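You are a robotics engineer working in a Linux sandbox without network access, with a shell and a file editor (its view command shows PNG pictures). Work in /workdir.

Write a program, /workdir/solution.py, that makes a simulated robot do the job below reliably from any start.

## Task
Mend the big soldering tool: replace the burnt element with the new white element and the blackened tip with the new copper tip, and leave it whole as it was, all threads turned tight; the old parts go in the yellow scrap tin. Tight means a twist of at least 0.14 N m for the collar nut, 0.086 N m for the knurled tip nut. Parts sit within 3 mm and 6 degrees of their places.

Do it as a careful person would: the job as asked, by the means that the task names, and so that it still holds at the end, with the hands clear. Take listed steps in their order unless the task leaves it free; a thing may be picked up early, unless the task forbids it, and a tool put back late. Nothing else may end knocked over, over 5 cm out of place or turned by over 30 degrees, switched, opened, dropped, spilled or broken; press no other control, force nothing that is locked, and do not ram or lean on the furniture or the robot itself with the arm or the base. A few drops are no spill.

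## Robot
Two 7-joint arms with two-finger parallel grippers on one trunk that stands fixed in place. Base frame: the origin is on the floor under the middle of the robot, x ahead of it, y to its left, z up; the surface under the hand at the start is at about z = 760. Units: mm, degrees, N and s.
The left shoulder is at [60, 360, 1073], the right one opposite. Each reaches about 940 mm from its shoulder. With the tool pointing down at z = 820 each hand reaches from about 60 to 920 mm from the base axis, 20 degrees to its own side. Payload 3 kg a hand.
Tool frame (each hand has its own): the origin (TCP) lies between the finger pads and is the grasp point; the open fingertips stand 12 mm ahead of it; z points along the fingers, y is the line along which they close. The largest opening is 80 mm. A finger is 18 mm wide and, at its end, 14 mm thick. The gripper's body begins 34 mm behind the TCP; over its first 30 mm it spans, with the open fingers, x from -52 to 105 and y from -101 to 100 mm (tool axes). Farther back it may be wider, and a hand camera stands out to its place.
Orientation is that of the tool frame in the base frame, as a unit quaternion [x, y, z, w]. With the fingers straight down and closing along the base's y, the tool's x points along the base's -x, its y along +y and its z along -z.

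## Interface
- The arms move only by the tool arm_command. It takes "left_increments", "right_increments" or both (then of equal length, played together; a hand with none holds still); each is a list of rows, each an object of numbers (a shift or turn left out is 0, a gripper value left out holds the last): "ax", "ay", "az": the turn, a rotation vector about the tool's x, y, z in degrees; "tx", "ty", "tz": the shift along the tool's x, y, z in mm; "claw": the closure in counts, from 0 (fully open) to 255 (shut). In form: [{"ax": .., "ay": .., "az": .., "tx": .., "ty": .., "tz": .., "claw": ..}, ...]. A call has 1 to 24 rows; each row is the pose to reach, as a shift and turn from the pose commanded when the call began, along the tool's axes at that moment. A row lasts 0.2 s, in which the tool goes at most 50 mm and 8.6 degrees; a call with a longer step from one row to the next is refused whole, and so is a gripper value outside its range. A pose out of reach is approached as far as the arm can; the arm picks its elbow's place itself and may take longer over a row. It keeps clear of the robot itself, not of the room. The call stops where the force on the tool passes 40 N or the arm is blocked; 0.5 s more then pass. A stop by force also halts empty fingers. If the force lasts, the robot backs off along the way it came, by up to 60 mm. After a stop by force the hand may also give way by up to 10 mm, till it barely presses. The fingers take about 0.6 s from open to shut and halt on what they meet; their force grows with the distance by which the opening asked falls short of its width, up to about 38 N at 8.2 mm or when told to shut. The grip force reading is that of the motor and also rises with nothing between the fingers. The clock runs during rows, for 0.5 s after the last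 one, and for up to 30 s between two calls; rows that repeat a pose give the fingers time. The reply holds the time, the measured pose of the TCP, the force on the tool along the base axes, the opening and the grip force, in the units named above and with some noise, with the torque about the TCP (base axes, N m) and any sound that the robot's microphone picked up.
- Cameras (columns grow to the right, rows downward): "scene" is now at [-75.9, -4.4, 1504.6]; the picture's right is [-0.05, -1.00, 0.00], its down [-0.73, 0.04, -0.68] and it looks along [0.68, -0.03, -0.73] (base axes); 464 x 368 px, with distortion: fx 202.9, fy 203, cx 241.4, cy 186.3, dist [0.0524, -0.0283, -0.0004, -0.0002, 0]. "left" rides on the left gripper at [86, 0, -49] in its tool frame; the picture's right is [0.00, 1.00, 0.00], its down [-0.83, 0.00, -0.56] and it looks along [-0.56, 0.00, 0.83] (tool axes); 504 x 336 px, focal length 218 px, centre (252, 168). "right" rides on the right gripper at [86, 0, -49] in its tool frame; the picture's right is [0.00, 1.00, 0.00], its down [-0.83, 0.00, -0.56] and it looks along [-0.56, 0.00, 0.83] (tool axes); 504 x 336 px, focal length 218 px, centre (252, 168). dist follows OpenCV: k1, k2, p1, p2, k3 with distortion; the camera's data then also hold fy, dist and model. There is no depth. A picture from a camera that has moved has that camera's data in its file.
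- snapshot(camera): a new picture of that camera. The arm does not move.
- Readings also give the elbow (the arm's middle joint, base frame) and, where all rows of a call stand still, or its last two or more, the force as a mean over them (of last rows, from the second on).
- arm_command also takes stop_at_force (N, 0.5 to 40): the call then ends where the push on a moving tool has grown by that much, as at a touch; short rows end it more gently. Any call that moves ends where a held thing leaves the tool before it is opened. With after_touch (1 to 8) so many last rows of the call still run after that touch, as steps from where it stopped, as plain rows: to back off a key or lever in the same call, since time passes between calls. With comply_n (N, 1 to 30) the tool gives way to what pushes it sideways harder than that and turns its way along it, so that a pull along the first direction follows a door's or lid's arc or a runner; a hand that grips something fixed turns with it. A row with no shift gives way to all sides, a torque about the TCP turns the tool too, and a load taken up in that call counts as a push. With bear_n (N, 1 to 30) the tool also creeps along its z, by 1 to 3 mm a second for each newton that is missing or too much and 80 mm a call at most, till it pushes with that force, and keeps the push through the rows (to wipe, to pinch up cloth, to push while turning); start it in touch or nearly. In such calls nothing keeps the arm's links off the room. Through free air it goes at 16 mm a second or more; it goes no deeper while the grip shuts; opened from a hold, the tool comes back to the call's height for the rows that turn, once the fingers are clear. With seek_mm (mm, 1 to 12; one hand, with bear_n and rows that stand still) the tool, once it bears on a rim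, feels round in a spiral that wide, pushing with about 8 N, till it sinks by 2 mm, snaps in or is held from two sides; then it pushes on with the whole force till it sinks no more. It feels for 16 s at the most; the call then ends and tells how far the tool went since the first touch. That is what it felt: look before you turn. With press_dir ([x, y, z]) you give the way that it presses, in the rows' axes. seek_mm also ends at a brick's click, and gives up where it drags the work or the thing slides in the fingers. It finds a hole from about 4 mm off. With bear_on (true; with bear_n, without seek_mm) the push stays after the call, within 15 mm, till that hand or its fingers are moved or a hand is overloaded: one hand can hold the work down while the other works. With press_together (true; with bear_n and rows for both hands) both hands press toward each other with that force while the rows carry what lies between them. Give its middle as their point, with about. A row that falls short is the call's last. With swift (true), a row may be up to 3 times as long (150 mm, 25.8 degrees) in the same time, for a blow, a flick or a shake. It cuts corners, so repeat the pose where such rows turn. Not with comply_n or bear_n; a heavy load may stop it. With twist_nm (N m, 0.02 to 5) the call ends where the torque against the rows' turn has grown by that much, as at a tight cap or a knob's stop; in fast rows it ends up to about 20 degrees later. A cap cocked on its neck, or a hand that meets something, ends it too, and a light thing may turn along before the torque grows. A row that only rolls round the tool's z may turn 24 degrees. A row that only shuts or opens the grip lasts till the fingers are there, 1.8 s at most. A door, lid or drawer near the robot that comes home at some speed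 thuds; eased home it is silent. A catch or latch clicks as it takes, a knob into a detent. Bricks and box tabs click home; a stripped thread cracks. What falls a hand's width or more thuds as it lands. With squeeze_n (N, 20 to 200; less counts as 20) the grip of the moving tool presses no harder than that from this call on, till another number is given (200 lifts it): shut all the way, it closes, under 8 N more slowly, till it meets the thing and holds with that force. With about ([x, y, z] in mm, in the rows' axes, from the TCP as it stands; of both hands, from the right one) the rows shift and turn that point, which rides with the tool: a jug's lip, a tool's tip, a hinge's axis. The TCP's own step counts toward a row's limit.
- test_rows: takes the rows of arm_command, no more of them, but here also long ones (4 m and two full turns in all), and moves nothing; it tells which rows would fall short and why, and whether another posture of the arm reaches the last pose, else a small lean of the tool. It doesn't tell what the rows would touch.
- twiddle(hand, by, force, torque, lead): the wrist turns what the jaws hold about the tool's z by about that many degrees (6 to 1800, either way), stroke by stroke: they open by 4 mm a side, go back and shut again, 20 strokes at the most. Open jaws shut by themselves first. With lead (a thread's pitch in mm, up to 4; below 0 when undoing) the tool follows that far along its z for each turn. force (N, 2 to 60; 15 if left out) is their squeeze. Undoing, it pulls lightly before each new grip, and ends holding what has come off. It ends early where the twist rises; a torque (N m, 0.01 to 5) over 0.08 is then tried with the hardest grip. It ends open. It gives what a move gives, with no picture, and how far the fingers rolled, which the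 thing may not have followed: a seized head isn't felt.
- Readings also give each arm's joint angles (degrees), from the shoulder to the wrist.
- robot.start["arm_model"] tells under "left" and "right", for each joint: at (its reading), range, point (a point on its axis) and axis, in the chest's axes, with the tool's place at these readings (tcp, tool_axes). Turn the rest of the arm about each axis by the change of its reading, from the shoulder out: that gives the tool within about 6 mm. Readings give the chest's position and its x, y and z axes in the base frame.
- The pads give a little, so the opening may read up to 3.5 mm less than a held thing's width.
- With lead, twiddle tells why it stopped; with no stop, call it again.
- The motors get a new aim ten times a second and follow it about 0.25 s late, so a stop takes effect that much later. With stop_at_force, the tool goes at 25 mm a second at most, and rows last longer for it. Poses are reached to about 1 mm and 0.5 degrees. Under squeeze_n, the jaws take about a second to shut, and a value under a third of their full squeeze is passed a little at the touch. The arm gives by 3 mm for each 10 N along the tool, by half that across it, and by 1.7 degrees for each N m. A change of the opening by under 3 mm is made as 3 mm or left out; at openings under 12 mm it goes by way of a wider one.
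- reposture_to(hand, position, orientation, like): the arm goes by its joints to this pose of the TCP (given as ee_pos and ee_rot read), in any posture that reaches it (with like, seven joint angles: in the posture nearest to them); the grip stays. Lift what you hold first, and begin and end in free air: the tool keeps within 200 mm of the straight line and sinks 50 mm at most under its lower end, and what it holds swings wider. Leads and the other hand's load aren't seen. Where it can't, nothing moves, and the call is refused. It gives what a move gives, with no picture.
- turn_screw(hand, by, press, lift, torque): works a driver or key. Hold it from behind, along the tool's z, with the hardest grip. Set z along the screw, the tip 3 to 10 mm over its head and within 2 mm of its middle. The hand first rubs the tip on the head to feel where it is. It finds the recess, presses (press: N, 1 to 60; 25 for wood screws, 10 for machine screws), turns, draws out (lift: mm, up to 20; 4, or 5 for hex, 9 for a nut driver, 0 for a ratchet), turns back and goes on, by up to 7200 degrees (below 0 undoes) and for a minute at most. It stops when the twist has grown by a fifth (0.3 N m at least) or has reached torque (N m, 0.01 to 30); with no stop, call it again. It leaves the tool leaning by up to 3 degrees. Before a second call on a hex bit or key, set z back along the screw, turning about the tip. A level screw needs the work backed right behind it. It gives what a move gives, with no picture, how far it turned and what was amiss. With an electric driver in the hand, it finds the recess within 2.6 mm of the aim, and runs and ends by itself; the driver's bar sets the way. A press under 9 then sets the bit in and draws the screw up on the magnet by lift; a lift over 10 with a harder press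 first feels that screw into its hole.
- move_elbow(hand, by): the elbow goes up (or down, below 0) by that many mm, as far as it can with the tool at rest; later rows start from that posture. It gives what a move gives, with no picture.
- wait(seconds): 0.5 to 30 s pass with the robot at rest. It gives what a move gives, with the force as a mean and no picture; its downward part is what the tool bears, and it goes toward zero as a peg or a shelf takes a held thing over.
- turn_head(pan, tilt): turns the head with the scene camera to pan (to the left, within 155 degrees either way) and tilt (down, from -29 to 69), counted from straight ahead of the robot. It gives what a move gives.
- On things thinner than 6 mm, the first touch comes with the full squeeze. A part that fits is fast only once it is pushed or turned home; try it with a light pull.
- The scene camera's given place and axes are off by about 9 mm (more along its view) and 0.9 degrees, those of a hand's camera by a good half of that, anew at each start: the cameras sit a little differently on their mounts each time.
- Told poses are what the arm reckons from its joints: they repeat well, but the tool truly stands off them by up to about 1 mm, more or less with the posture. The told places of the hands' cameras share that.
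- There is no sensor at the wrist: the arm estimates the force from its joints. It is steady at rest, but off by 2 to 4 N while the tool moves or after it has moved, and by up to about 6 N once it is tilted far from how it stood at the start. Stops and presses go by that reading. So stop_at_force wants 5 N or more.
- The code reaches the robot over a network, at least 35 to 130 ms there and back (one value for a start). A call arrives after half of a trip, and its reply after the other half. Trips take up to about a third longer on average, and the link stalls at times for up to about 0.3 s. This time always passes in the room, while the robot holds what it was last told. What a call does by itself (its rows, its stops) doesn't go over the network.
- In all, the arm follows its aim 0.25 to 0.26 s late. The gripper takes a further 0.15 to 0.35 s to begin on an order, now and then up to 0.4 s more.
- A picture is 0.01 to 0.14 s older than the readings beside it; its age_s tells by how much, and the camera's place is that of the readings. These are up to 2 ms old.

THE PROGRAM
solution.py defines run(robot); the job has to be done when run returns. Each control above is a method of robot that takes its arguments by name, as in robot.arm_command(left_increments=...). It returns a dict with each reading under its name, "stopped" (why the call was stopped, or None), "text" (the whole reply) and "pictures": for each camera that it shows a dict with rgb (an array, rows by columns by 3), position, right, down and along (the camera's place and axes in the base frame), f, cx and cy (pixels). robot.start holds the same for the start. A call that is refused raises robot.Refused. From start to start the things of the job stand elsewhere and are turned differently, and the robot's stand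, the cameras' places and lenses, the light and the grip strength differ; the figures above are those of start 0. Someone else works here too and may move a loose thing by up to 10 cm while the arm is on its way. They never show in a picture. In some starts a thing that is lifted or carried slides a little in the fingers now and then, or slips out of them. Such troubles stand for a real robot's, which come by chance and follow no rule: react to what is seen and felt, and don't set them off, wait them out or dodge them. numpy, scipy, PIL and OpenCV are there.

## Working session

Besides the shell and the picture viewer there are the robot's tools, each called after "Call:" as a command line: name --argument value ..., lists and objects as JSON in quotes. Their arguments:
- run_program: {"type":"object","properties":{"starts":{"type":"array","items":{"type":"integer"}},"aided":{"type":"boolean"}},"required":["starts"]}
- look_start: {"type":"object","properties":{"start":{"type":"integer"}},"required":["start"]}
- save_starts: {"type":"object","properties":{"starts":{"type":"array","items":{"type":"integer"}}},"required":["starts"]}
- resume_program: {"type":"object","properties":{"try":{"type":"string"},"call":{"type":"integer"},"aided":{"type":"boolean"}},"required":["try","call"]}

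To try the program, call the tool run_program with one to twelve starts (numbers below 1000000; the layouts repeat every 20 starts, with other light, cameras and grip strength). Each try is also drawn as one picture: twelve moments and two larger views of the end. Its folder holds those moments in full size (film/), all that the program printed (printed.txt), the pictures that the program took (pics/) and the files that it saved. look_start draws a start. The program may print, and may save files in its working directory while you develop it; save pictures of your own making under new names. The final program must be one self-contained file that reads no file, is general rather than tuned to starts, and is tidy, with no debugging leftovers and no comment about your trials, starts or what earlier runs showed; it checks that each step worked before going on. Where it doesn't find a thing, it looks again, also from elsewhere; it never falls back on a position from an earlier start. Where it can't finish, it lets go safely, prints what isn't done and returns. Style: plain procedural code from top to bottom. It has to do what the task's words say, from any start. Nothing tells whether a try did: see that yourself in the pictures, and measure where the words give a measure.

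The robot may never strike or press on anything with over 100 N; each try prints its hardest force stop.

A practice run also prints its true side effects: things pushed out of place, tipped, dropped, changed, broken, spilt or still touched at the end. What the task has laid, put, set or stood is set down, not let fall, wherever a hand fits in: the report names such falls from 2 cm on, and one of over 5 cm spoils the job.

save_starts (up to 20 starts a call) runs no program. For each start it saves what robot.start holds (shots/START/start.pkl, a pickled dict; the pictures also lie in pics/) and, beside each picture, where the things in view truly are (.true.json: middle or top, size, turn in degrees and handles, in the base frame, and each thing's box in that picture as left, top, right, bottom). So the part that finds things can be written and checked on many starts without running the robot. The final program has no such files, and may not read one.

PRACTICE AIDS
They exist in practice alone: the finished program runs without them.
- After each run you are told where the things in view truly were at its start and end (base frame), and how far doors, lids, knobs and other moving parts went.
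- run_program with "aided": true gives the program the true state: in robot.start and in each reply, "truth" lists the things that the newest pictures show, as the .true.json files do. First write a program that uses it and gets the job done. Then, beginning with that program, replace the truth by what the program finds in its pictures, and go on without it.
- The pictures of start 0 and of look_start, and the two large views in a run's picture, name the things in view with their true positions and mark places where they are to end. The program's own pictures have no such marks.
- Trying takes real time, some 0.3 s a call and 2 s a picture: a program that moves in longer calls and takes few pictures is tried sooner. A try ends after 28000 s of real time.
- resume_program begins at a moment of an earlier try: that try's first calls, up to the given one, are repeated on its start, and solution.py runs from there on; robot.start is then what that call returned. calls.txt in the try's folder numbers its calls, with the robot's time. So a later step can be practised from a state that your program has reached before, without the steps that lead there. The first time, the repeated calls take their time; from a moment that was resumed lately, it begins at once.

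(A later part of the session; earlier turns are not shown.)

```bash
cd /workdir; cat src/a_motion.py src/b_vision.py
```

```text
"""Mend the soldering tool: new element, new tip, old parts into the scrap tin."""
import math
import re

import cv2
import numpy as np
from scipy import optimize
from scipy.spatial.transform import Rotation

BEARING_GIVE = 0.47  # mm that the commanded pose leads the hand for each N that it bears with
TABLE_GUESS = 760.0
RIGHT_SHOULDER = np.array([60.0, -360.0, 1073.0])
REST = np.array([450.0, -420.0, 1220.0])  # free air before the right shoulder
REST_POSTURE = [0, -25, 0, 125, 0, 80, 0]
UP = np.array([0.0, 0.0, 1.0])

S = {}  # the robot, its last readings and what is known of the bench


class GiveUp(Exception):
    """The job cannot be carried on."""


class Dropped(Exception):
    """The part has left the fingers."""


# ---------------------------------------------------------------- moving

def heading(yaw):
    return np.array([math.cos(math.radians(yaw)), math.sin(math.radians(yaw)), 0.0])


def bearing(vector):
    return math.degrees(math.atan2(vector[1], vector[0]))


def wrap(angle, period=360.0):
    return (angle + period / 2) % period - period / 2


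def level(point, z):
    return np.array([point[0], point[1], z], float)


def attitude(yaw, tilt=0.0):
    """Tool axes with the fingers down, swung by tilt towards the heading yaw."""
    return Rotation.from_euler("ZY", [yaw, -tilt], degrees=True).as_matrix() @ np.diag([-1.0, 1.0, -1.0])


def listen(reply):
    """The push fit of the element snaps as it takes and pops as it comes loose."""
    for sounds in re.findall(r"heard.*", reply["text"]):
        for sound in re.findall(r"snap|pop", sounds):
            S["popped"] = sound == "pop"


def note(reply):
    listen(reply)
    S["pos"] = np.array(reply["right_ee_pos"], float)
    S["rot"] = Rotation.from_quat(reply["right_ee_rot"]).as_matrix()
    S["force"] = np.array(reply["right_ft_force"], float)
    S["width"] = reply["right_gripper_width"]
    S["reply"] = reply
    return reply


def adopt_measured():
    """Count the following moves from where the hand really is."""
    S["aim"], S["aim_rot"] = S["pos"].copy(), S["rot"].copy()
    S["yaw"] += wrap(bearing(S["rot"][:, 1]) - 90 - S["yaw"])
    S["tilt"] = math.degrees(math.atan2(S["rot"][:, 2] @ heading(S["yaw"]), -S["rot"][2, 2]))


def closure(opening):
    return int(round(255 * (1 - opening / 80)))


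def rows_for(poses):
    rows = []
    for point, yaw, tilt in poses:
        shift = S["aim_rot"].T @ (point - S["aim"])
        turn = Rotation.from_matrix(S["aim_rot"].T @ attitude(yaw, tilt)).as_rotvec(degrees=True)
        rows.append(dict(zip(("tx", "ty", "tz", "ax", "ay", "az"), map(float, [*shift, *turn]))))
    return rows


def send(rows, end, **options):
    """Play rows and keep track of the commanded pose. Tells why they stopped, or None."""
    begin = S["aim"]
    reply = note(S["robot"].arm_command(right_increments=rows, **options))
    S["aim"], S["aim_rot"], S["yaw"], S["tilt"] = end
    why = reply["stopped"]
    if why and "row's line" in why and np.linalg.norm(end[0] - begin) > 0.1:
        way = (end[0] - begin) / np.linalg.norm(end[0] - begin)
        S["aim"] = begin + way * ((S["pos"] - begin) @ way)
    elif why:
        adopt_measured()
    elif "bear_n" in options:
        along = S["aim_rot"][:, 2]
        S["aim"] = S["aim"] + along * ((S["pos"] - S["aim"] - S["force"] * BEARING_GIVE) @ along)
    dbg_move(rows, options)  #DBG
    if "out of reach" in reply["text"]:
        adopt_measured()
        why = "out of reach"
    if S["holding"] and (S["width"] < 3 or "left the tool" in (why or "")):
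        raise Dropped
    return why


def follow(poses, opening=None, **options):
    for first in range(0, len(poses), 20):
        part = poses[first:first + 20]
        rows = rows_for(part)
        if opening is not None:
            rows[0]["claw"] = closure(opening)
        point, yaw, tilt = part[-1]
        why = send(rows, (point, attitude(yaw, tilt), yaw, tilt), **options)
        if why:
            return why
    return None


def line(point, yaw=None, tilt=None, step=40.0):
    point = np.array(point, float)
    yaw = S["yaw"] if yaw is None else yaw
    tilt = S["tilt"] if tilt is None else tilt
    turn = math.hypot(yaw - S["yaw"], tilt - S["tilt"])
    count = max(1, math.ceil(max(np.linalg.norm(point - S["aim"]) / step, turn / 7.5)))
    return [(S["aim"] + (point - S["aim"]) * k, S["yaw"] + (yaw - S["yaw"]) * k, S["tilt"] + (tilt - S["tilt"]) * k)
            for k in np.arange(1, count + 1) / count]


def move(point, yaw=None, tilt=None, step=40.0, **options):
    return follow(line(point, yaw, tilt, step), **options)


def go(point, yaw=None, tilt=None, **options):
    """A move through free air, which nothing may stop."""
    yaw, tilt = S["yaw"] if yaw is None else yaw, S["tilt"] if tilt is None else tilt
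    why = move(point, yaw, tilt, **options)
    if why and "left the tool" in why:
        why = move(point, yaw, tilt, **options)
    if why:
        raise GiveUp(f"a move was stopped: {why}")


def settle(point, yaw, tilt=0.0):
    """Go to a pose and work off the lag that the joints' friction leaves."""
    go(point, yaw, tilt)
    for _ in range(3):
        if np.linalg.norm(S["pos"] - point) < 0.45:
            break
        adopt_measured()
        go(point, yaw, tilt)


def roll(angle, **options):
    """Turn about the fingers' own axis; above 0 is anticlockwise from above."""
    count = math.ceil(abs(angle) / 20)
    rows = [{"az": -angle * (k + 1) / count} for k in range(count)]
    end_rot = S["aim_rot"] @ Rotation.from_euler("z", -angle, degrees=True).as_matrix()
    return send(rows, (S["aim"], end_rot, S["yaw"] + angle, S["tilt"]), **options)


def jaws(opening):
    """Open to that width, or shut with 0. Gives the width reached."""
    if opening:
        S["holding"] = None
    note(S["robot"].arm_command(right_increments=[{"claw": closure(opening)}]))
    dbg_move([opening], {})  #DBG
    return S["width"]


def begin(robot):
    S.clear()
    S.update(robot=robot, yaw=0.0, holding=None, popped=False, places={}, scrap=0, doubts=[],
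             mount=np.zeros(6), table=TABLE_GUESS)
    note(robot.start)
    adopt_measured()


# ---------------------------------------------------------------- seeing

# Outlines as (radius, height): from the foot, over the top, to the rim of the bore.
TIN_SIZE = (120.0, 75.0, 22.0)
SHAPES = {
    "tip nut": [(10.2, 0), (10.2, 13.5), (9.8, 14), (9.8, 17), (6.1, 17)],
    "sleeve": [(6.8, 0), (6.8, 1.2), (5.6, 1.2), (5.6, 18), (4.3, 18)],
    "tip": [(4, 0), (4, 16), (6.8, 16), (6.8, 18), (4.1, 18), (4.1, 38), (0.5, 58)],
    "barrel": [(20, 0), (20, 31), (12.3, 32), (12.3, 34), (6.8, 34), (6.8, 62), (5, 62)],
    "head": [(20, 0), (20, 31), (12.3, 32), (12.3, 34), (6.8, 34), (6.8, 52), (10.2, 52), (10.2, 65.5), (9.8, 69),
             (5.6, 69), (5.6, 82), (4.1, 82), (4.1, 84), (0.5, 104)],
    "spacer": [(14, 0), (14, 16), (4.5, 16)],
    "element": [(7, 0), (7, 20), (4.2, 20), (4.2, 66)],
    "tool": [(20, 0), (20, 31), (12.3, 32), (12.3, 59), (6.8, 59), (6.8, 77), (10.2, 77), (10.2, 90.5), (9.8, 94),
             (5.6, 94), (5.6, 107), (4.1, 107), (4.1, 109), (0.5, 129)],
}
HANGING_COLLAR = [(20, -25), (20, 6), (12.3, 7)]
COLLAR_ON_TOOL = [(20, 0), (20, 31), (12.3, 32)]
NUT_ON_TOOL = [(10.2, 0), (10.2, 13.5), (9.8, 14), (9.8, 17), (5.8, 17)]


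def placed(view, mount):
    """The camera's place and axes, corrected for how it sits on its mount."""
    told = Rotation.from_matrix([view["right"], view["down"], view["along"]]).as_matrix()
    twist = Rotation.from_rotvec(mount[3:], degrees=True).as_matrix()
    return np.array(view["position"]) + mount[:3] @ told, twist @ told


def prepared(picture, mount):
    view = dict(picture)
    view["eye"], view["axes"] = placed(view, mount)
    shade = cv2.GaussianBlur(np.log(view["rgb"].astype(np.float32) + 40), (0, 0), 0.7)
    view["slope"] = [np.gradient(shade, axis=axis) for axis in (1, 0)]
    return view


def project(view, points):
    local = (points - view["eye"]) @ view["axes"].T
    flat = local[..., :2] / np.maximum(local[..., 2:], 1.0)
    if "dist" in view:
        square = np.minimum((flat ** 2).sum(-1, keepdims=True), 3.0)
        flat = flat * (1 + view["dist"][0] * square + view["dist"][1] * square ** 2)
    return (flat * view["f"] + [view["cx"] - 0.5, view["cy"] - 0.5]).astype(np.float32)


def sample(image, pixels, outside=0.0):
    return cv2.remap(image, pixels, None, cv2.INTER_LINEAR, borderValue=(outside,) * 4)


def outline(shape, foot, axis, eye):
    """Points and tangents of the edges that a turned part shows to an eye."""
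    shape = np.array(shape, float)
    rise = (eye - foot) @ axis
    front = eye - foot - rise * axis
    reach = np.linalg.norm(front)
    frame = np.array([front / reach, np.cross(axis, front / reach), axis])
    points, tangents = [], []
    for radius, height in shape[shape[:, 0] > 2]:
        angle = np.linspace(0, 2 * np.pi, int(16 + 2 * radius), endpoint=False)
        points.append(np.c_[radius * np.cos(angle), radius * np.sin(angle), np.full(len(angle), height)])
        tangents.append(np.c_[-np.sin(angle), np.cos(angle), 0 * angle])
    for (r0, h0), (r1, h1) in zip(shape, shape[1:]):
        if h1 - h0 > 3:
            slant = (r1 - r0) / (h1 - h0)
            cosine = np.clip((r0 + slant * (rise - h0)) / reach, -1, 1)
            for sine in np.array([1, -1]) * math.sqrt(1 - cosine ** 2):
                way = np.array([slant * cosine, slant * sine, 1.0])
                steps = np.arange(0.7, h1 - h0, 1.4)[:, None]
                points.append([r0 * cosine, r0 * sine, h0] + steps * way)
                tangents.append(way + 0 * steps)
    points, tangents = np.vstack(points), np.vstack(tangents)
    sight = [reach, 0, rise] - points
    sight /= np.linalg.norm(sight, axis=1)[:, None]
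    ray = points[:, None] + np.arange(0.7, 110, 0.7)[:, None] * sight[:, None]
    girth = np.interp(ray[..., 2], shape[:, 1] + 1e-6 * np.arange(len(shape)), shape[:, 0], left=0, right=0)
    seen = ~(np.hypot(ray[..., 0], ray[..., 1]) < girth - 0.25).any(1)
    return foot + points[seen] @ frame, tangents[seen] @ frame


def edge_match(view, edges, shifts):
    """For each shift of the edges, how well the picture shows them: 0 not at all, 1 throughout."""
    points, tangents = edges
    along = project(view, points + tangents) - project(view, points)
    along /= np.linalg.norm(along, axis=1)[:, None] + 1e-9
    pixels = project(view, points + shifts[:, None])
    dx, dy = (sample(slope, pixels) for slope in view["slope"])
    across = np.linalg.norm(dx * along[:, 1:] - dy * along[:, :1], axis=2)
    lengthwise = np.linalg.norm(dx * along[:, :1] + dy * along[:, 1:], axis=2)
    return ((across - lengthwise) / (across + lengthwise + 0.1)).mean(1)


def grid(reach, step):
    steps = np.arange(-round(reach / step), round(reach / step) + 1) * step
    return np.array([(x, y, 0.0) for x in steps for y in steps])


def locate(views, shape, foot, reach=6.0, height_slack=1.0, axis=UP, avoid=()):
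    """The foot of a part within reach of a guess, and how well it matches."""
    cells = grid(reach - 15, 30.0) if reach > 20 else np.zeros((1, 3))
    shifts = grid(16.5, 1.5) if reach > 20 else grid(reach, 0.8)
    found = []
    for cell in foot + cells:
        match = np.mean([edge_match(view, outline(shape, cell, axis, view["eye"]), shifts) for view in views], 0)
        for place in avoid:
            match[np.linalg.norm((cell + shifts - place)[:, :2], axis=1) < 12] = -1
        found.append((match.max(), cell + shifts[match.argmax()]))
    results = []
    for _, start in sorted(found, key=lambda entry: -entry[0])[:3]:
        edges = [outline(shape, start, axis, view["eye"]) for view in views]
        shift = np.zeros(3)
        for step in (1.0, 0.7, 0.5, 0.3, 0.2, 0.1):
            trials = shift + step * (np.indices((5, 5, 5)).reshape(3, -1).T - 2)
            match = np.mean([edge_match(view, edge, trials) for view, edge in zip(views, edges)], 0)
            best = (match - 0.004 * (trials[:, 2] / height_slack) ** 2).argmax()
            shift = trials[best]
        results.append((start + shift, float(match[best])))
    return max(results, key=lambda result: result[1])


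def height_of(views, shape, foot, reach=6.0):
    """The height of the foot of a part that stands on a known axis, and how well it matches."""
    shifts = np.arange(-reach, reach, 0.1)[:, None] * UP
    match = np.mean([edge_match(view, outline(shape, foot, UP, view["eye"]), shifts) for view in views], 0)
    return foot[2] + shifts[match.argmax(), 2], float(match.max())


def feature_tracks(views):
    """Rows of (track, view, column, row) for the spots that several pictures share."""
    spots = []
    for view in views:
        grey = cv2.cvtColor(view["rgb"], cv2.COLOR_RGB2GRAY)
        above_fingers = np.zeros_like(grey)
        above_fingers[:int(0.7 * len(grey))] = 255
        finder = cv2.SIFT_create(1200, contrastThreshold=0.02, enable_precise_upscale=True)
        keys, looks = finder.detectAndCompute(grey, above_fingers)
        pixels = np.array([key.pt for key in keys])
        spots.append((pixels, np.sqrt(looks / looks.sum(1, keepdims=True)), *sight_lines(view, pixels, np.zeros(6))))
    tracks, owner = [], {}
    for i, j in zip(*np.triu_indices(len(views), 1)):
        (_, looks_i, eye_i, rays_i), (_, looks_j, eye_j, rays_j) = spots[i], spots[j]
        normal = np.cross(eye_j - eye_i, rays_i)
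        off_plane = np.abs(normal @ rays_j.T) / (np.linalg.norm(normal, axis=1)[:, None] + 1e-9)
        likeness = looks_i @ looks_j.T * (off_plane < 0.08)
        partner = likeness.argmax(1)
        second, first = np.sqrt(np.maximum(2 - 2 * np.partition(likeness, -2, axis=1)[:, -2:], 0)).T
        mutual = likeness.argmax(0)[partner] == np.arange(len(partner))
        for a in np.flatnonzero(mutual & (first < 0.75 * second) & (first < 0.4)):
            track = owner.get((i, a)) or owner.get((j, partner[a]))
            if track is None:
                track = {}
                tracks.append(track)
            track.setdefault(i, a)
            track.setdefault(j, partner[a])
            owner[i, a] = owner[j, partner[a]] = track
    return np.array([(n, i, *spots[i][0][a]) for n, track in enumerate(tracks) for i, a in track.items()])


def sight_lines(view, pixels, mount):
    eye, axes = placed(view, mount)
    rays = np.c_[(pixels + 0.5 - [view["cx"], view["cy"]]) / view["f"], np.ones(len(pixels))] @ axes
    return eye, rays / np.linalg.norm(rays, axis=1)[:, None]


def triangulate(views, tracks, mount):
    """Each row's point in the room, its distance from the eye and its error in pixels."""
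    number = tracks[:, 0].astype(int)
    eyes, rays = np.zeros((2, len(tracks), 3))
    for i, view in enumerate(views):
        rows = tracks[:, 1] == i
        eyes[rows], rays[rows] = sight_lines(view, tracks[rows, 2:], mount)
    across = np.eye(3) - rays[:, :, None] * rays[:, None, :]
    matrix, target = np.zeros((number.max() + 1, 3, 3)) + 1e-9 * np.eye(3), np.zeros((number.max() + 1, 3, 1))
    np.add.at(matrix, number, across)
    np.add.at(target, number, across @ eyes[:, :, None])
    points = np.linalg.solve(matrix, target)[number, :, 0]
    distance = np.linalg.norm(points - eyes, axis=1)
    return points, distance, ((points - eyes) / distance[:, None] - rays) * views[0]["f"]


def calibrate(views):
    """The hand camera's offset on its mount (mm, degrees) and the points that it was found from."""
    tracks, mount = feature_tracks(views), np.zeros(6)
    usual = np.array([5, 5, 8, 0.5, 0.5, 0.5])
    for gate in (8.0, 2.5, 1.2):
        _, distance, error = triangulate(views, tracks, mount)
        wrong = (np.linalg.norm(error, axis=1) > gate) | (distance < 110) | (distance > 900)
        good = tracks[~np.isin(tracks[:, 0], tracks[wrong, 0])]
        mount = optimize.least_squares(lambda m: np.r_[triangulate(views, good, m)[2].ravel(), 0.3 * m / usual],
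                                       mount, loss="soft_l1", f_scale=gate / 5, x_scale=usual).x
    return mount, np.unique(triangulate(views, good, mount)[0], axis=0)
```

```bash
cd /workdir; cat src/c_find.py src/d_bench.py
```

```text
def yellowness(view):
    red, green, blue = np.moveaxis(np.log(view["rgb"].astype(np.float32) + 12), 2, 0)
    yellow = np.minimum(red, green) - blue
    return yellow - np.median(yellow)


def spot_tool(view, table):
    """Where on the bench a dark column with a brass nut stands on light ground, and how clearly."""
    feet = grid(600, 6.0) + [600, 0, table]
    feet = feet.reshape(201, 201, 3)
    side = np.cross(UP, feet - view["eye"])
    side /= np.linalg.norm(side, axis=2, keepdims=True)
    light = cv2.GaussianBlur(np.log(view["rgb"].astype(np.float32).mean(2) + 12), (0, 0), 0.7)
    yellow = cv2.GaussianBlur(yellowness(view), (0, 0), 0.7)

    def at(image, aside, height):
        return sample(image, project(view, feet + aside * side + height * UP), np.nan)

    brass = at(yellow, 0, 177) - np.maximum.reduce([at(yellow, -22, 177), at(yellow, 22, 177), at(yellow, 0, 120)])
    collar = (at(light, -34, 110) + at(light, 34, 110)) / 2 - np.maximum(at(light, -8, 110), at(light, 8, 110))
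    stand = np.maximum(at(light, -75, 0), at(light, 75, 0)) - np.maximum(at(light, -22, 10), at(light, 22, 10))
    clarity = np.nan_to_num(np.minimum.reduce([2 * brass, collar, stand]), nan=-1.0)
    return feet.reshape(-1, 3)[clarity.argmax()], float(clarity.max())


def spot_tin(views, around, reach=260.0):
    """The middle and heading of the yellow tin, and how well it matches."""
    step = 2.0
    side = 2 * round(reach / step) + 1
    places = (grid(reach, step) + around + 0.75 * TIN_SIZE[2] * UP).reshape(side, side, 3)
    votes = np.zeros((side, side), np.float32)
    for view in views:
        yellow = np.clip((yellowness(view) - 0.33) * 8, -1, 1)
        rows, columns = np.indices(yellow.shape) - np.array([view["cy"], view["cx"]])[:, None, None]
        yellow[(rows > 56) | (rows > 0) & (np.abs(columns) < 16)] = 0  # fingers and held part
        votes += sample(yellow, project(view, places)) / len(views)
    offsets = grid(86, step).reshape(87, 87, 3)
    best = (-1.0, None, None)
    for yaw in range(0, 180, 4):
        beyond = np.maximum(np.abs(offsets @ heading(yaw)) - TIN_SIZE[0] / 2,
                            np.abs(offsets @ heading(yaw + 90)) - TIN_SIZE[1] / 2)
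        inside, margin = beyond < 0, (beyond > 0) & (beyond < 14)
        match = cv2.filter2D(votes, -1, inside / inside.sum() - 0.5 * margin / margin.sum(),
                             borderType=cv2.BORDER_CONSTANT) / 1.5
        if match.max() > best[0]:
            best = (float(match.max()), places.reshape(-1, 3)[match.argmax()], yaw)
    return level(best[1], around[2]), best[2], best[0]


def tin_filling(view, tin, yaw):
    """How many square millimetres of the tin's floor are covered."""
    spots = grid(50, 2.0)
    spots = spots[np.abs(spots[:, 1]) <= 28]
    floor = tin + 8 * UP + spots[:, :1] * heading(yaw) + spots[:, 1:2] * heading(yaw + 90)
    yellow = sample(yellowness(view), project(view, floor[None]))
    return 4 * int(np.sum(yellow < 0.5 * np.percentile(yellow, 75)))


def warmth(view, points):
    """How much redder than blue the picture is at those points."""
    red, _, blue = np.log(sample(view["rgb"].astype(np.float32), project(view, points[None]))[0] + 12).T
    return float(np.median(red - blue))


def spot_copper(views, around):
    """The place on the bench where most pictures show an upright copper-red rod."""
    feet = (grid(300, 2.0) + around).reshape(301, 301, 3)
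    votes = []
    for view in views:
        red, green, _ = np.moveaxis(np.log(view["rgb"].astype(np.float32) + 30), 2, 0)
        redness = cv2.GaussianBlur(red - green, (0, 0), 0.8)
        votes.append(np.min([sample(redness, project(view, feet + height * UP)) for height in (24, 32, 40)], 0))
    return feet.reshape(-1, 3)[np.mean(votes, 0).argmax()]


def table_height(points):
    heights = np.sort(points[np.abs(points[:, 2] - TABLE_GUESS) < 80, 2])
    near = np.abs(heights[:, None] - heights) < 3
    return float(np.median(heights[near[near.sum(1).argmax()]]))


def leaning_plane(points, table):
    """The leaflet: a point of it and its normal, which points up and towards the work."""
    points = points[points[:, 2] > table + 15]
    corners = points[np.random.default_rng(0).integers(len(points), size=(3, 1500))]
    normals = np.cross(corners[1] - corners[0], corners[2] - corners[0])
    normals /= np.linalg.norm(normals, axis=1)[:, None] + 1e-9
    near = np.abs(normals @ points.T - (normals * corners[0]).sum(1)[:, None]) < 3
    leaning = (np.abs(normals[:, 2]) > 0.2) & (np.abs(normals[:, 2]) < 0.9)
    sheet = points[near[(near.sum(1) * leaning).argmax()]]
    normal = np.linalg.svd(sheet - sheet.mean(0), full_matrices=False)[2][2]
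    return sheet.mean(0), normal * np.sign(normal[2]), len(sheet)


# ---------------------------------------------------------------- the bench

# grip: TCP over the foot; width: of the part there; seat: its foot over the bench when built in;
# lead: how far it slides on or in; pull: the most that lifting it may take.
# The barrel carries shield and collar; the head is the barrel with tip, sleeve and tip nut screwed on.
PARTS = {
    "tip nut": dict(shape="tip nut", grip=20.6, width=20.0, seat=172.0, lead=48, pull=9),
    "sleeve": dict(shape="sleeve", grip=17.5, width=11.0, seat=180.0, lead=40, pull=15),
    "old tip": dict(shape="tip", grip=36.0, width=8.0, seat=162.0, lead=16, pull=30),
    "barrel": dict(shape="barrel", grip=58.0, width=13.3, seat=116.0, lead=65, pull=12),
    "spacer": dict(shape="spacer", grip=23.5, width=27.4, seat=100.0, lead=56, pull=30),
    "old element": dict(shape="element", grip=55.0, width=8.0, seat=90.0, lead=10, pull=38),
    "new element": dict(shape="element", grip=55.0, width=8.0, seat=91.0, lead=10, pull=38),
    "new tip": dict(shape="tip", grip=37.0, width=8.0, seat=161.0, lead=16, pull=30),
    "head": dict(shape="head", grip=73.0, width=20.0, seat=116.0, lead=65, pull=12),
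}
TRAVEL = 275.0  # TCP over the bench at which every carried part clears the tool
RACK_HEIGHT = 18.0
COLLAR_FOOT = 91.0
COLLAR_TRAVEL = 7.0  # from tight to free
COLLAR_TILT = -77.0  # a nearly level hand passes under the tip
SWING_BEGIN, SWING_MIDDLE, SWING_END = 62.0, 105.0, 152.0  # turns of that hand, clear of leaflet and joint ends
NUT_FOOT = 168.0
SURE_MATCH = 0.22
TIN_MATCH = 0.45
# Offsets tried in turn where a part catches: along the pads, across them.
NUDGES = [(1, 0), (-1, 0), (0, 1), (0, -1), (2.2, 0), (-2.2, 0), (1.2, 1.2), (-1.2, -1.2), (1.2, -1.2), (-1.2, 1.2),
          (3.5, 0), (-3.5, 0)]
# Spots beside the stand for the parts that go back: towards the leaflet, away from the rack.
SPOTS = [(-60, 130), (-25, 110), (45, 140), (-85, 70), (-15, 165), (-65, 175), (30, 185), (-90, 100), (-90, 0),
         (-85, -70), (-50, -105), (-85, -130), (-45, -160)]


def above(point, height):
    return level(point, S["table"] + height)


def on_tool(height):
    return above(S["axis"], height)


def shape_of(name):
    return SHAPES[PARTS[name]["shape"]]


def standing_shape(name):
    """The outline of a standing part, less what the rack hides."""
    if name.startswith("new"):
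        return [(radius, max(height, RACK_HEIGHT - 2)) for radius, height in shape_of(name)[1:]]
    return shape_of(name)


def beyond_tin(points):
    """How far points lie outside the tin, seen from above."""
    return np.maximum(np.abs((points - S["tin"]) @ heading(S["tin yaw"])) - TIN_SIZE[0] / 2,
                      np.abs((points - S["tin"]) @ heading(S["tin yaw"] + 90)) - TIN_SIZE[1] / 2)


def clearance(point, yaw, tilt=0.0, opening=30.0, apart_from=None):
    """The least gap between the hand at that pose and what stands on the bench."""
    body = [(x, y, z) for z in (-34, -64, -100) for x in (-32, 0, 32) for y in range(-100, 101, 10)]
    body += [(x, y, z) for z in (-34, -64) for x in (-52, 50, 70, 90, 105) for y in (-30, 0, 30)]
    body += [(x, side * (opening / 2 + out), z) for x in (-9, 9) for side in (-1, 1)
             for out, z in ((0, 12), (14, 12), (18, -10), (35, -30))]
    body = point + np.array(body) @ attitude(yaw, tilt).T
    height = body[:, 2] - S["table"]
    posts = [(S["axis"], 22, 130), (S["axis"], 50, 35)]
    for name, foot in [(name, on_tool(PARTS[name]["seat"])) for name in S["built in"]] + list(S["places"].items()):
        radius, length = np.max(shape_of(name), axis=0)
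        if name != apart_from:
            posts.append((foot, radius, foot[2] - S["table"] + length))
    gaps = [np.maximum(np.linalg.norm((body - foot)[:, :2], axis=1) - radius, height - top)
            for foot, radius, top in posts]
    gaps.append(S["leaflet"] + np.minimum(height * S["lean"], 55) - (body - S["axis"]) @ heading(S["ahead"]))
    if apart_from != "tin":
        gaps.append(np.maximum(beyond_tin(body), height - TIN_SIZE[2]))
    return float(np.min(gaps))


def wrist_can(yaw):
    return -90 <= yaw - S["radial"] <= 180


def free_yaw(name, foot):
    """The turn of the hand that leaves most room for gripping a part there, or None if there is no room."""
    point, opening = foot + PARTS[name]["grip"] * UP, PARTS[name]["width"] + 16
    gaps = {yaw: min(clearance(point, yaw, 0, opening, name), 12)
            for yaw in S["usual yaw"] + np.arange(-180, 181, 15) if wrist_can(yaw)}
    yaw = max(gaps, key=lambda yaw: gaps[yaw] - 0.03 * abs(yaw - S["usual yaw"]))
    return yaw if gaps[yaw] > 2 else None


def rise():
    """Straight up to travel height, the fingers turning down on the way."""
    height = S["aim"][2] - S["table"]
    if abs(S["tilt"]) > 5 and height < 125:
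        go(above(S["aim"], 130))
    if abs(S["tilt"]) > 1 or height < TRAVEL - 2:
        go(above(S["aim"], max(TRAVEL, height)), S["yaw"], 0)


def rest():
    rise()
    go(level(S["aim"], max(S["aim"][2], REST[2] - 60)))
    go(REST, 0, 0)


def straighten_arm():
    """The shoulder winds up as the arm works. Unwind it in free air before a joint runs out."""
    if abs(S["reply"]["right_joint angles"][2]) > 25:
        rest()
        note(S["robot"].reposture_to(hand="right", position=S["reply"]["right_ee_pos"],
                                     orientation=S["reply"]["right_ee_rot"], like=REST_POSTURE))
        dbg_move([], {"reposture": 1})  #DBG
        adopt_measured()


def over_tool(height, yaw, opening=None):
    """Bring the hand over the tool, no lower than that height, and turn it there."""
    if np.linalg.norm((S["aim"] - S["axis"])[:2]) > 5:
        rise()
    go(on_tool(max(S["aim"][2] - S["table"], height)), opening=opening)
    go(S["aim"], yaw, 0)


# ---------------------------------------------------------------- finding the things

def photo(camera="right"):
    reply = S["robot"].snapshot(camera=camera)
    listen(reply)
    dbg_snap(reply, camera)  #DBG
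    return prepared(reply["pictures"][camera], S["mount"] if camera == "right" else np.zeros(6))


def look(point, yaw, tilt=0.0, **options):
    """A picture from that pose, taken at rest."""
    poses = line(point, yaw, tilt)
    why = follow(poses + poses[-1:] * 2, **options)
    if why:
        raise GiveUp(f"a move was stopped: {why}")
    return photo()


def look_round_tool():
    over_tool(242, S["radial"] + 160)
    return [look(on_tool(242), S["radial"] + turn) for turn in (160, 70, -20)]


def park_left_arm():
    way = np.array([400.0, 400.0, 1200.0]) - S["reply"]["left_ee_pos"]
    way = Rotation.from_quat(S["reply"]["left_ee_rot"]).inv().apply(way)
    count = min(24, math.ceil(np.linalg.norm(way) / 40))
    rows = [dict(zip(("tx", "ty", "tz"), map(float, way * (k + 1) / count))) for k in range(count)]
    note(S["robot"].arm_command(left_increments=rows))


def calibrate_over(middle):
    """Find how the hand camera sits, and the bench top. Gives the pictures and the points seen in them."""
    S["radial"] = radial = bearing(middle - RIGHT_SHOULDER)
    go(above(middle, 360), radial - 60, 0, opening=80)
    aside = 60 * heading(radial + 30)
    poses = [(0, 350, -60, 0), (1, 300, -60, 0), (-1, 300, -60, 0), (0, 295, -60, 20), (0, 295, -60, -20)]
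    poses += [(0, 285, turn, 0) for turn in (-85, -30, 30, 90, 150)]
    views = [look(above(middle + step * aside, height), radial + turn, tilt) for step, height, turn, tilt in poses]
    S["mount"], points = calibrate(views)
    points = points[np.linalg.norm((points - middle)[:, :2], axis=1) < 420]
    S["table"] = table_height(points)
    return [prepared(view, S["mount"]) for view in views], points


def find_tool():
    """Find the tool and the leaflet behind it. Gives the pictures of the bench."""
    for pan in (None, 0, -30, 30):
        if pan is not None:
            rest()
            note(S["robot"].turn_head(pan=pan, tilt=45))
        middle, clarity = spot_tool(photo("scene"), S["table"])
        if clarity < 0.5:
            continue
        views, points = calibrate_over(middle)
        S["axis"], match = locate(views[-5:], SHAPES["tool"], above(middle, COLLAR_FOOT), 75)
        spot, normal, count = leaning_plane(points, S["table"])
        log("TOOL", "%.2f %.2f" % (clarity, match), count, len(points))  #DBG
        if match > SURE_MATCH and count > 20:
            break
    else:
        raise GiveUp("the soldering tool is not to be seen")
    S["radial"] = bearing(S["axis"] - RIGHT_SHOULDER)
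    close = look_round_tool()
    S["axis"] = locate(close, SHAPES["tool"], S["axis"], 3)[0]
    S["nut height"] = height_of(close, NUT_ON_TOOL, on_tool(NUT_FOOT))[0]
    S["ahead"] = bearing(-normal)
    S["leaflet"] = (spot - on_tool(0)) @ normal / (heading(S["ahead"]) @ normal)
    S["lean"] = normal[2] / np.linalg.norm(normal[:2])
    return views


def search(name, around):
    """Look over the bench from above for a standing part that is not where it was expected."""
    rise()
    others = [foot for other, foot in S["places"].items() if other != name] + [S["axis"]]
    for centre, reach in ((around, 75), (around, 150), (S["axis"], 270)):
        views = [look(above(centre, TRAVEL), S["radial"] + turn) for turn in (-60, 30, 120)]
        foot, match = locate(views, standing_shape(name), above(centre, 0), reach, avoid=others)
        log("SEARCH", name, foot, "%.2f" % match)  #DBG
        if match > SURE_MATCH:
            return foot
    raise GiveUp(f"the {name} is not to be found standing on the bench")


def find_tin():
    """Find the tin from above. Gives how much of its floor is covered."""
    rise()
    sweep = [S["radial"] + turn for turn in (-60, 30, 120)]
    for centre, yaws, reach in ((S["tin"], [S["usual yaw"]], 130), (S["tin"], sweep, 200), (S["axis"], sweep, 300)):
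        views = [look(above(centre, TRAVEL), yaw) for yaw in yaws]
        tin, tin_yaw, match = spot_tin(views, above(centre, 0), reach)
        log("TIN", tin, tin_yaw, "%.2f" % match, [tin_filling(view, tin, tin_yaw) for view in views])  #DBG
        if match > TIN_MATCH:
            S["tin"], S["tin yaw"] = tin, tin_yaw
            return tin_filling(views[0], tin, tin_yaw)
    raise GiveUp("the scrap tin is not to be seen")


def survey():
    """Find the tool, the new parts and the tin."""
    S["built in"] = {"tip nut", "sleeve", "old tip", "barrel", "spacer", "old element"}
    park_left_arm()
    views = find_tool()
    guess = spot_copper(views, on_tool(0))
    for name, reach in (("new tip", 8), ("new element", 60)):
        foot, match = locate(views, standing_shape(name), guess, reach, avoid=S["places"].values())
        log("NEW", name, foot, "%.2f" % match)  #DBG
        S["places"][name] = guess = foot if match > SURE_MATCH - 0.06 else search(name, guess)
    S["rack side"] = np.sign((guess - S["axis"]) @ heading(S["ahead"] + 90))
    S["usual yaw"] = S["ahead"] + 35 * S["rack side"]
    S["tin"], S["tin yaw"], match = spot_tin(views, on_tool(0))
    log("SURVEY", S["mount"], "table %.1f" % S["table"], "axis", S["axis"], "nut %.1f" % S["nut height"], "ahead %.1f leaflet %.1f" % (S["ahead"], S["leaflet"]), S["tin"], S["tin yaw"], "%.2f" % match)  #DBG
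    if match < TIN_MATCH:
        find_tin()


def crosswise_pose(name, foot, yaw):
    """The lowest pose over a part from which the hand can look across its gripping turn and swing back."""
    for height in (112, 145, 175, 205, 235):
        for turn in (90, -90, 70, -70):
            gaps = [clearance(above(foot, height), yaw + turn * share, 0, PARTS[name]["width"] + 16, name)
                    for share in np.linspace(0, 1, 7)]
            if height > shape_of(name)[-1][1] + 40 and wrist_can(yaw + turn) and min(gaps) > 10:
                return above(foot, height), yaw + turn
    return above(foot, TRAVEL), yaw + (90 if wrist_can(yaw + 90) else -90)


def find_again(name):
    """Measure from two sides where a part stands. The hand ends over it, open and turned for the grip."""
    shape, foot = standing_shape(name), S["places"][name]
    for _ in range(4):
        yaw = free_yaw(name, foot)
        if yaw is not None:
            point, across = crosswise_pose(name, foot, yaw)
            rise()
            go(above(foot, TRAVEL), across, 0, opening=PARTS[name]["width"] + 16)
            views = [look(point, across)]
            seen, match = locate(views, shape, foot, 8)
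            log("HIGH", name, seen - foot, "%.2f" % match, point[2], across, yaw)  #DBG
            if match > SURE_MATCH - 0.04:
                go(point, yaw, 0)
                views.append(look(level(seen, foot[2] + shape[-1][1] + 36), yaw))
                seen, match = locate(views, shape, level(seen, foot[2]), 4)
                log("CLOSE", name, seen, seen - foot, "%.2f" % match, dbg_true(name, seen))  #DBG
                if match > SURE_MATCH:
                    S["places"][name] = above(seen, 0) if abs(seen[2] - S["table"]) < 4 else seen
                    return S["places"][name], yaw
        foot = search(name, foot)
    raise GiveUp(f"the {name} is not to be found where the hand can take it")
```

```bash
cd /workdir; cat src/e_parts.py src/f_job.py
```

```text
# ---------------------------------------------------------------- handling parts

def hand_for(foot, yaw):
    """Where the TCP must be for the held part to stand at foot."""
    return foot - attitude(yaw) @ S["held foot"]


def held_foot():
    return S["pos"] + S["rot"] @ S["held foot"]


def release():
    jaws(min(S["width"] + 16, 80))


def leave_spacer():
    """The spacer can ride up inside the collar. Shake it down while it is still threaded on the element."""
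    for _ in range(5):
        follow([(S["aim"] - depth * UP, S["yaw"], 0) for depth in (14, 0, 14, 0, 14, 0, 0, 0)])
        view = photo()
        ring = np.array([heading(bearing(view["eye"] - S["axis"]) + turn) for turn in range(-40, 41, 10)])
        log("SPACER", "%.2f" % (warmth(view, on_tool(107) + 14 * ring) - warmth(view, on_tool(92) + 19 * ring)))  #DBG
        if warmth(view, on_tool(107) + 14 * ring) > warmth(view, on_tool(92) + 19 * ring) + 0.1:
            return
    S["doubts"].append("the spacer was not to be seen under the lifted collar")


def take(name):
    """Grip a part and lift it to travel height. Tells what was amiss: "missed", "stuck" or None."""
    part = PARTS[name]
    opening = part["width"] + 16
    straighten_arm()
    if name in S["places"]:
        foot, yaw = find_again(name)
    else:
        foot, yaw = on_tool(part["seat"]), S["usual yaw"]
        over_tool(part["seat"] + part["grip"] + 30, yaw, opening)
    point = foot + part["grip"] * UP
    settle(point + 22 * UP, yaw)
    blocked = move(point, yaw, 0, step=5, stop_at_force=8)
    if blocked or abs(jaws(0) - part["width"]) > 2.2:
        log("MISSED", name, blocked, S["width"])  #DBG
        jaws(opening)
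        rise()
        return "missed"
    S["holding"] = name
    S["held foot"] = S["rot"].T @ (foot - S["pos"]) * [1, 0, 1]
    dbg_held("grip")  #DBG
    start = S["aim"]
    for height, step in ((6, 1), (38, 4)):
        if move(start + height * UP, step=step, stop_at_force=part["pull"]):
            log("STUCK", name, S["pos"] - start)  #DBG
            move(start, step=1.25, stop_at_force=part["pull"] + 5)
            jaws(opening)
            return "stuck"
    if name in ("barrel", "head") and name not in S["places"]:
        leave_spacer()
    go(above(start, TRAVEL), step=25)
    S["places"].pop(name, None)
    S["built in"].discard(name)
    return None


def check_hold():
    """See whether the part has slid in the fingers, and allow for it. Gives the picture."""
    shape = shape_of(S["holding"])
    if S["holding"] in ("barrel", "head"):
        shape = HANGING_COLLAR + shape[3:]
    view = look(S["aim"], S["yaw"])
    height, match = height_of([view], shape, held_foot(), 16)
    log("HOLD", S["holding"], "%.1f %.2f" % (held_foot()[2] - height, match))  #DBG
    if match > height_of([view], shape, held_foot(), 2)[1] + 0.09:
        S["held foot"][2] += held_foot()[2] - height
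    dbg_held("look")  #DBG
    return view


def lower(foot, yaw, lead):
    """Bring the held part down by touch. Gives how far it stopped above foot."""
    point = hand_for(foot, yaw)
    go(level(point, S["aim"][2]), yaw, 0)
    go(point + (lead + 26) * UP)
    adopt_measured()
    settle(point + (lead + 14) * UP, yaw)
    if not move(point + 3 * UP, step=1.25, stop_at_force=6):
        move(point - 8 * UP, step=1, stop_at_force=5)
    dbg_held("down %.1f" % (S["pos"][2] - point[2]))  #DBG
    return S["pos"][2] - point[2]


def spot_is_free(name, foot):
    gaps = [np.linalg.norm((foot - other)[:2]) for other in S["places"].values()]
    return min(gaps, default=99) > 38 and beyond_tin(foot) > 28 and free_yaw(name, foot) is not None


def park(name):
    """Stand the held part on a free spot beside the stand."""
    for forward, aside in SPOTS:
        foot = on_tool(0) + forward * heading(S["ahead"]) - aside * S["rack side"] * heading(S["ahead"] + 90)
        if not spot_is_free(name, foot):
            continue
        go(above(foot, TRAVEL), free_yaw(name, foot), 0)
        tin, tin_yaw, match = spot_tin([check_hold()], foot, 130)
        if match > TIN_MATCH and np.linalg.norm(tin - foot) < 110:
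            S["tin"], S["tin yaw"] = tin, tin_yaw
        hanging = 26 if name in ("barrel", "head") else 0
        if spot_is_free(name, foot) and -5 < lower(foot, free_yaw(name, foot), hanging) < 14:
            S["places"][name] = above(held_foot(), 0)
            release()
            rise()
            return True
        rise()
    raise GiveUp(f"there is no free spot for the {name}")


def feel_in(name, yaw):
    """Lower the held part onto its seat, feeling for the way where it catches. Tells whether it got there."""
    foot = on_tool(PARTS[name]["seat"])
    high = lower(foot, yaw, PARTS[name]["lead"])
    for forward, aside in NUDGES:
        if high < 3.5:
            break
        log("CAUGHT", name, "%.1f" % high)  #DBG
        if name in ("tip nut", "sleeve", "spacer"):
            send([{}, {}], (S["aim"], S["aim_rot"], yaw, 0), bear_n=8, seek_mm=3)
            adopt_measured()
        if held_foot()[2] - foot[2] > high - 3:
            point = hand_for(foot + forward * heading(yaw) + aside * heading(yaw + 90), yaw)
            go(S["aim"] + 5 * UP, step=2.5)
            settle(level(point, S["aim"][2]), yaw)
        move(level(S["aim"], hand_for(foot, yaw)[2] - 8), step=1, stop_at_force=5)
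        high = held_foot()[2] - foot[2]
        dbg_held("again %.1f" % high)  #DBG
    return -6 < high < 3.5


def build_in(name):
    """Put the held part in its place on the tool. Tells whether it is seen there."""
    seat, shape, yaw = PARTS[name]["seat"], shape_of(name), S["usual yaw"]
    go(on_tool(TRAVEL), yaw, 0)
    check_hold()
    if not feel_in(name, yaw):
        go(on_tool(TRAVEL), step=10)
        park(name)
        return False
    release()
    over = on_tool(seat + shape[-1][1] + 45)
    go(over)
    for turn in (0, 70):
        match = height_of([look(over, yaw + turn)], shape, on_tool(seat), 4)[1]
        log("BUILT", name, "0 %.2f" % match, dbg_true(name, on_tool(seat)))  #DBG
        if match > 0.08:
            S["built in"].add(name)
            return True
    return False


def press_element():
    """Push the element into its catch with the shut fingertips."""
    top = PARTS["new element"]["seat"] + shape_of("new element")[-1][1] + 12
    over_tool(top + 30, S["usual yaw"])
    jaws(0)
    for _ in range(3):
        settle(on_tool(top + 10), S["usual yaw"])
        if not move(on_tool(top - 6), step=1, stop_at_force=5):
            raise GiveUp("the white element is not in its socket")
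        move(S["aim"] - 18 * UP, step=0.8, stop_at_force=31)
        go(on_tool(top + 25), step=5)
        if not S["popped"]:
            return


def tin_approach(length):
    """A leaning pose of the hand from which a rod tips over along the tin, and that the arm can take."""
    choices = []
    for turn in (0, 10, -10, 20, -20, 30, -30):
        for yaw in S["tin yaw"] + turn + 180 * np.arange(-2, 3):
            for tilt in (-30, -20):
                point = S["tin"] + 4 * UP - 25 * heading(yaw) - length * attitude(yaw, tilt)[:, 2]
                gap = clearance(point, yaw, tilt, apart_from="tin")
                if wrist_can(yaw) and gap > 6:
                    choices.append((min(gap, 25) - 0.2 * abs(turn) - 0.5 * (tilt + 30), point, yaw, tilt))
    for _, point, yaw, tilt in sorted(choices, key=lambda choice: -choice[0]):
        route = [(above(point, TRAVEL), (S["yaw"] + yaw) / 2, 0), (above(point, TRAVEL), yaw, 0),
                 (above(point, 205), yaw, tilt / 2), (above(point, 135), yaw, tilt), (point, yaw, tilt)]
        if "fall short" not in S["robot"].test_rows(right_increments=rows_for(route))["text"]:
            return point, yaw, tilt
    raise GiveUp("the scrap tin cannot be reached")


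def more_in_tin():
    """Tells whether another part has come to lie in the tin."""
    for _ in range(2):
        filling = find_tin()
        if filling > S["scrap"] + 100:
            S["scrap"] = filling
            return True
    return False


def scrap(name):
    """Lay the held rod into the tin."""
    for _ in range(4):
        find_tin()
        point, yaw, tilt = tin_approach(S["held foot"][2])
        go(above(point, TRAVEL), yaw, 0)
        tin, tin_yaw, match = spot_tin([look(above(point, 130), yaw, tilt)], S["tin"], 130)
        log("TIN2", tin - S["tin"], tin_yaw, "%.2f" % match, yaw, tilt)  #DBG
        if match > 0.25 and np.linalg.norm(tin - S["tin"]) < 14 and abs(wrap(tin_yaw - S["tin yaw"], 180)) < 15:
            if not move(point + 12 * UP, step=5, stop_at_force=6):
                move(point - 8 * UP, step=1, stop_at_force=5)
            log("TIN3", S["pos"] - point)  #DBG
            if S["pos"][2] - point[2] < 16:
                jaws(30)
                if not more_in_tin():
                    S["doubts"].append(f"the {name} is not to be seen in the tin")
                return True
    raise GiveUp("the way into the scrap tin is blocked")


def transfer(name, deliver, loosen=None):
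    """Take a part and deliver it; after a slip, find it and begin again."""
    troubles = []
    for _ in range(8):
        try:
            troubles.append(take(name))
            if troubles[-1] is None and deliver(name):
                return
        except Dropped:
            log("DROPPED", name, S["pos"], dbg_true(name, S["pos"]))  #DBG
            troubles.append("dropped")
            if np.linalg.norm((S["pos"] - S["axis"])[:2]) > 12:
                S["places"][name] = above(held_foot(), 0)
            else:
                S["places"].pop(name, None)
            jaws(PARTS[name]["width"] + 16)
            rise()
            if deliver is scrap and more_in_tin():
                S["places"].pop(name, None)
                return
        if troubles[-1] == "stuck" and loosen and name not in S["places"]:
            loosen()
        if troubles[-2:] == ["missed", "missed"]:
            S["places"][name] = search(name, S["places"].get(name, on_tool(0)))
            S["built in"].discard(name)
    raise GiveUp(f"the {name} could not be moved")


# ---------------------------------------------------------------- the tip nut

def turn_nut(way, presses, height):
    """Half turns of the tip nut, way 1 undoing; pressing on it keeps the barrel from spinning along."""
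    yaw = S["radial"] + 70 - 90 * way
    straighten_arm()
    over_tool(215, yaw, 32)
    for press in presses:
        settle(on_tool(height + PARTS["tip nut"]["grip"]), yaw)
        if abs(jaws(0) - PARTS["tip nut"]["width"]) > 2.2:
            raise GiveUp("the tip nut is not on the tool")
        roll(180 * way, bear_n=press)
        jaws(32)
        height = min(max(height + 0.5 * way, NUT_FOOT), PARTS["tip nut"]["seat"])
        go(above(S["aim"], height + PARTS["tip nut"]["grip"] + 1))
        roll(-180 * way)


def undo_nut():
    dbg_begin()  #DBG
    turn_nut(1, [25] + [10] * 8, NUT_FOOT)


def undo_nut_further():
    turn_nut(1, [30, 15, 10], NUT_FOOT + 2)


def tighten_nut():
    """Screw the tip nut down, tighten it against the pressed barrel, and see that it is as low as it was."""
    high = PARTS["tip nut"]["seat"] - NUT_FOOT
    for allowed in (1.3, 1.8, 2.3):
        turn_nut(-1, [8] * math.ceil(2 * high + 1.5) + [24, 24], NUT_FOOT + high)
        seen, match = height_of(look_round_tool(), NUT_ON_TOOL, on_tool(NUT_FOOT))
        high = seen - S["nut height"]
        log("NUT", "%.1f %.2f" % (high, match), dbg_true("tip nut", on_tool(NUT_FOOT)))  #DBG
        if high < allowed and match > 0.08:
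            S["built in"] = {"new element", "spacer", "head"}
            return
    raise GiveUp("the tip nut does not go down its thread")


# ---------------------------------------------------------------- the collar nut

def at_collar(turn, lift, back=0.0):
    """The pose for gripping the collar from the side, turn counted from the line of the arm."""
    yaw = S["radial"] + turn
    point = on_tool(COLLAR_FOOT + 23 + lift) + 3 * heading(yaw)
    return point - back * attitude(yaw, COLLAR_TILT)[:, 2], yaw, COLLAR_TILT


def swing(turn, begin_lift, end_lift, **options):
    """Swing the hand round the collar to that turn."""
    first = S["yaw"] - S["radial"]
    count = max(1, math.ceil(abs(turn - first) / 7))
    why = follow([at_collar(first + (turn - first) * share, begin_lift + (end_lift - begin_lift) * share)
                  for share in np.arange(1, count + 1) / count], **options)
    if why == "out of reach":
        raise GiveUp("the arm cannot swing round the collar nut")
    return why


def collar_lift():
    """Look at the collar from the side. Gives how far it stands above where it was first seen."""
    view = look(*at_collar(SWING_MIDDLE, 0, 70), opening=58)
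    height, match = height_of([view], COLLAR_ON_TOOL, on_tool(COLLAR_FOOT + 3), 9)
    log("COLLAR", "%.1f %.2f" % (height - S["table"], match), dbg_true("collar", on_tool(COLLAR_FOOT)))  #DBG
    if match < 0.12:
        raise GiveUp("the collar nut is not to be seen on the tool")
    return min(max(height - S.setdefault("collar height", height), 0), COLLAR_TRAVEL)


def face_collar():
    point, yaw, tilt = at_collar(SWING_MIDDLE, 0, 70)
    straighten_arm()
    rise()
    go(above(point, TRAVEL), yaw, 0)
    go(above(point, TRAVEL), yaw, tilt)


def close_in(lift):
    go(*at_collar(SWING_MIDDLE, lift, 20))
    adopt_measured()
    go(*at_collar(SWING_MIDDLE, lift), step=5, stop_at_force=12)


def grip_collar():
    if abs(jaws(0) - 39) > 3:
        raise GiveUp("the collar nut is not between the fingers")


def leave_collar():
    jaws(58)
    go(*at_collar(S["yaw"] - S["radial"], 0, 70))
    go(above(S["aim"], TRAVEL))
    rise()


def undo_collar():
    """Unscrew the collar until a light pull lifts it."""
    face_collar()
    lift = collar_lift()
    close_in(lift)
    for _ in range(28):
        swing(SWING_BEGIN, lift, lift)
        grip_collar()
        raised = min(COLLAR_TRAVEL, lift + (SWING_END - SWING_BEGIN) / 180)
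        swing(SWING_END, lift, raised)
        if lift >= COLLAR_TRAVEL:
            if not move(S["aim"] + 4 * UP, step=1, stop_at_force=8):
                move(S["aim"] - 4 * UP, step=1, stop_at_force=6)
                leave_collar()
                return
            move(*at_collar(SWING_END, lift))
        lift = raised
        jaws(54)
    raise GiveUp("the collar nut does not come free")


def tighten_collar():
    """Screw the collar down till it resists thrice or the fingers slip round it, and see that it is down."""
    face_collar()
    lift = collar_lift()
    for allowed in (2.0, 2.6, 3.2):
        to_go, resisted = 180 * COLLAR_TRAVEL + 360, 0
        close_in(lift)
        while to_go > 0 and resisted < 3:
            swing(SWING_END, lift, lift)
            grip_collar()
            stopped = swing(SWING_BEGIN, lift, max(0, lift - (SWING_END - SWING_BEGIN) / 180), twist_nm=0.6)
            turned = SWING_END + S["radial"] - S["yaw"]
            to_go, lift = to_go - turned, max(0, lift - turned / 180)
            resisted = resisted + 1 if stopped else 0
            if stopped:
                # The hand eases back after such a stop, so the collar is nipped up again before it is let go.
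                swing(S["yaw"] - S["radial"] - 13, lift, lift)
            log("TIGHTEN", "%d" % to_go, resisted, S["reply"]["right_moment"], dbg_true("collar", on_tool(COLLAR_FOOT)))  #DBG
            jaws(54)
        swing(SWING_MIDDLE, lift, lift)
        lift = collar_lift()
        if lift < allowed:
            leave_collar()
            return
    raise GiveUp("the collar nut does not go down its thread")


# ---------------------------------------------------------------- the job

def close_up():
    """Tighten the collar over an element that sits in its catch. Work on the tip nut can jolt it out."""
    for tries_left in (3, 2, 1, 0):
        if S["popped"]:
            undo_collar()
            transfer("head", park, undo_collar)
            press_element()
            transfer("head", build_in)
        if not S["popped"] or not tries_left:
            tighten_collar()
        if not S["popped"]:
            return
    S["doubts"].append("the white element is in its place but was heard to leave its catch")


def withdraw():
    go(above(S["aim"], TRAVEL + 100))


def let_go():
    """Set down what the hand holds and take the hand clear."""
    try:
        if S["tilt"] < -50 and S["aim"][2] - S["table"] < 150:
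            leave_collar()
        if S["holding"]:
            rise()
            park(S["holding"])
    except (GiveUp, Dropped, S["robot"].Refused) as trouble:
        print(f"The part could not be set aside: {trouble}.")
    try:
        if S["holding"]:
            S["holding"] = None
            move(above(S["aim"], 14), step=1.25, stop_at_force=6)
        release()
        rise()
    except (GiveUp, S["robot"].Refused) as trouble:
        print(f"The hand could not be lifted clear: {trouble}.")


def run(robot):
    begin(robot)
    steps = [
        ("find the tool and the parts", survey),
        ("undo the tip nut", undo_nut),
        ("take off the tip nut", transfer, "tip nut", park, undo_nut_further),
        ("take off the sleeve", transfer, "sleeve", park),
        ("scrap the blackened tip", transfer, "old tip", scrap),
        ("undo the collar nut", undo_collar),
        ("lift off barrel, shield and collar", transfer, "barrel", park, undo_collar),
        ("take off the spacer", transfer, "spacer", park),
        ("scrap the burnt element", transfer, "old element", scrap),
        ("fit the white element", transfer, "new element", build_in),
        ("push the element home", press_element),
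        ("put back the spacer", transfer, "spacer", build_in),
        ("put back barrel, shield and collar", transfer, "barrel", build_in),
        ("fit the copper tip", transfer, "new tip", build_in),
        ("put back the sleeve", transfer, "sleeve", build_in),
        ("put back the tip nut", transfer, "tip nut", build_in),
        ("tighten the tip nut", tighten_nut),
        ("tighten the collar nut", close_up),
        ("take the hand clear", withdraw),
    ]
    for done, (_, step, *details) in enumerate(steps):
        log("STEP", steps[done][0])  #DBG
        try:
            step(*details)
        except (GiveUp, robot.Refused) as trouble:
            log("GIVEUP", trouble)  #DBG
            let_go()
            print(f"Stopped because {trouble}. Not done: " + "; ".join(left[0] for left in steps[done:]) + ".")
            break
    else:
        dbg_end()  #DBG
        print("The soldering tool is mended, with both nuts tight.")
    for doubt in S["doubts"]:
        print(f"In doubt: {doubt}.")
```

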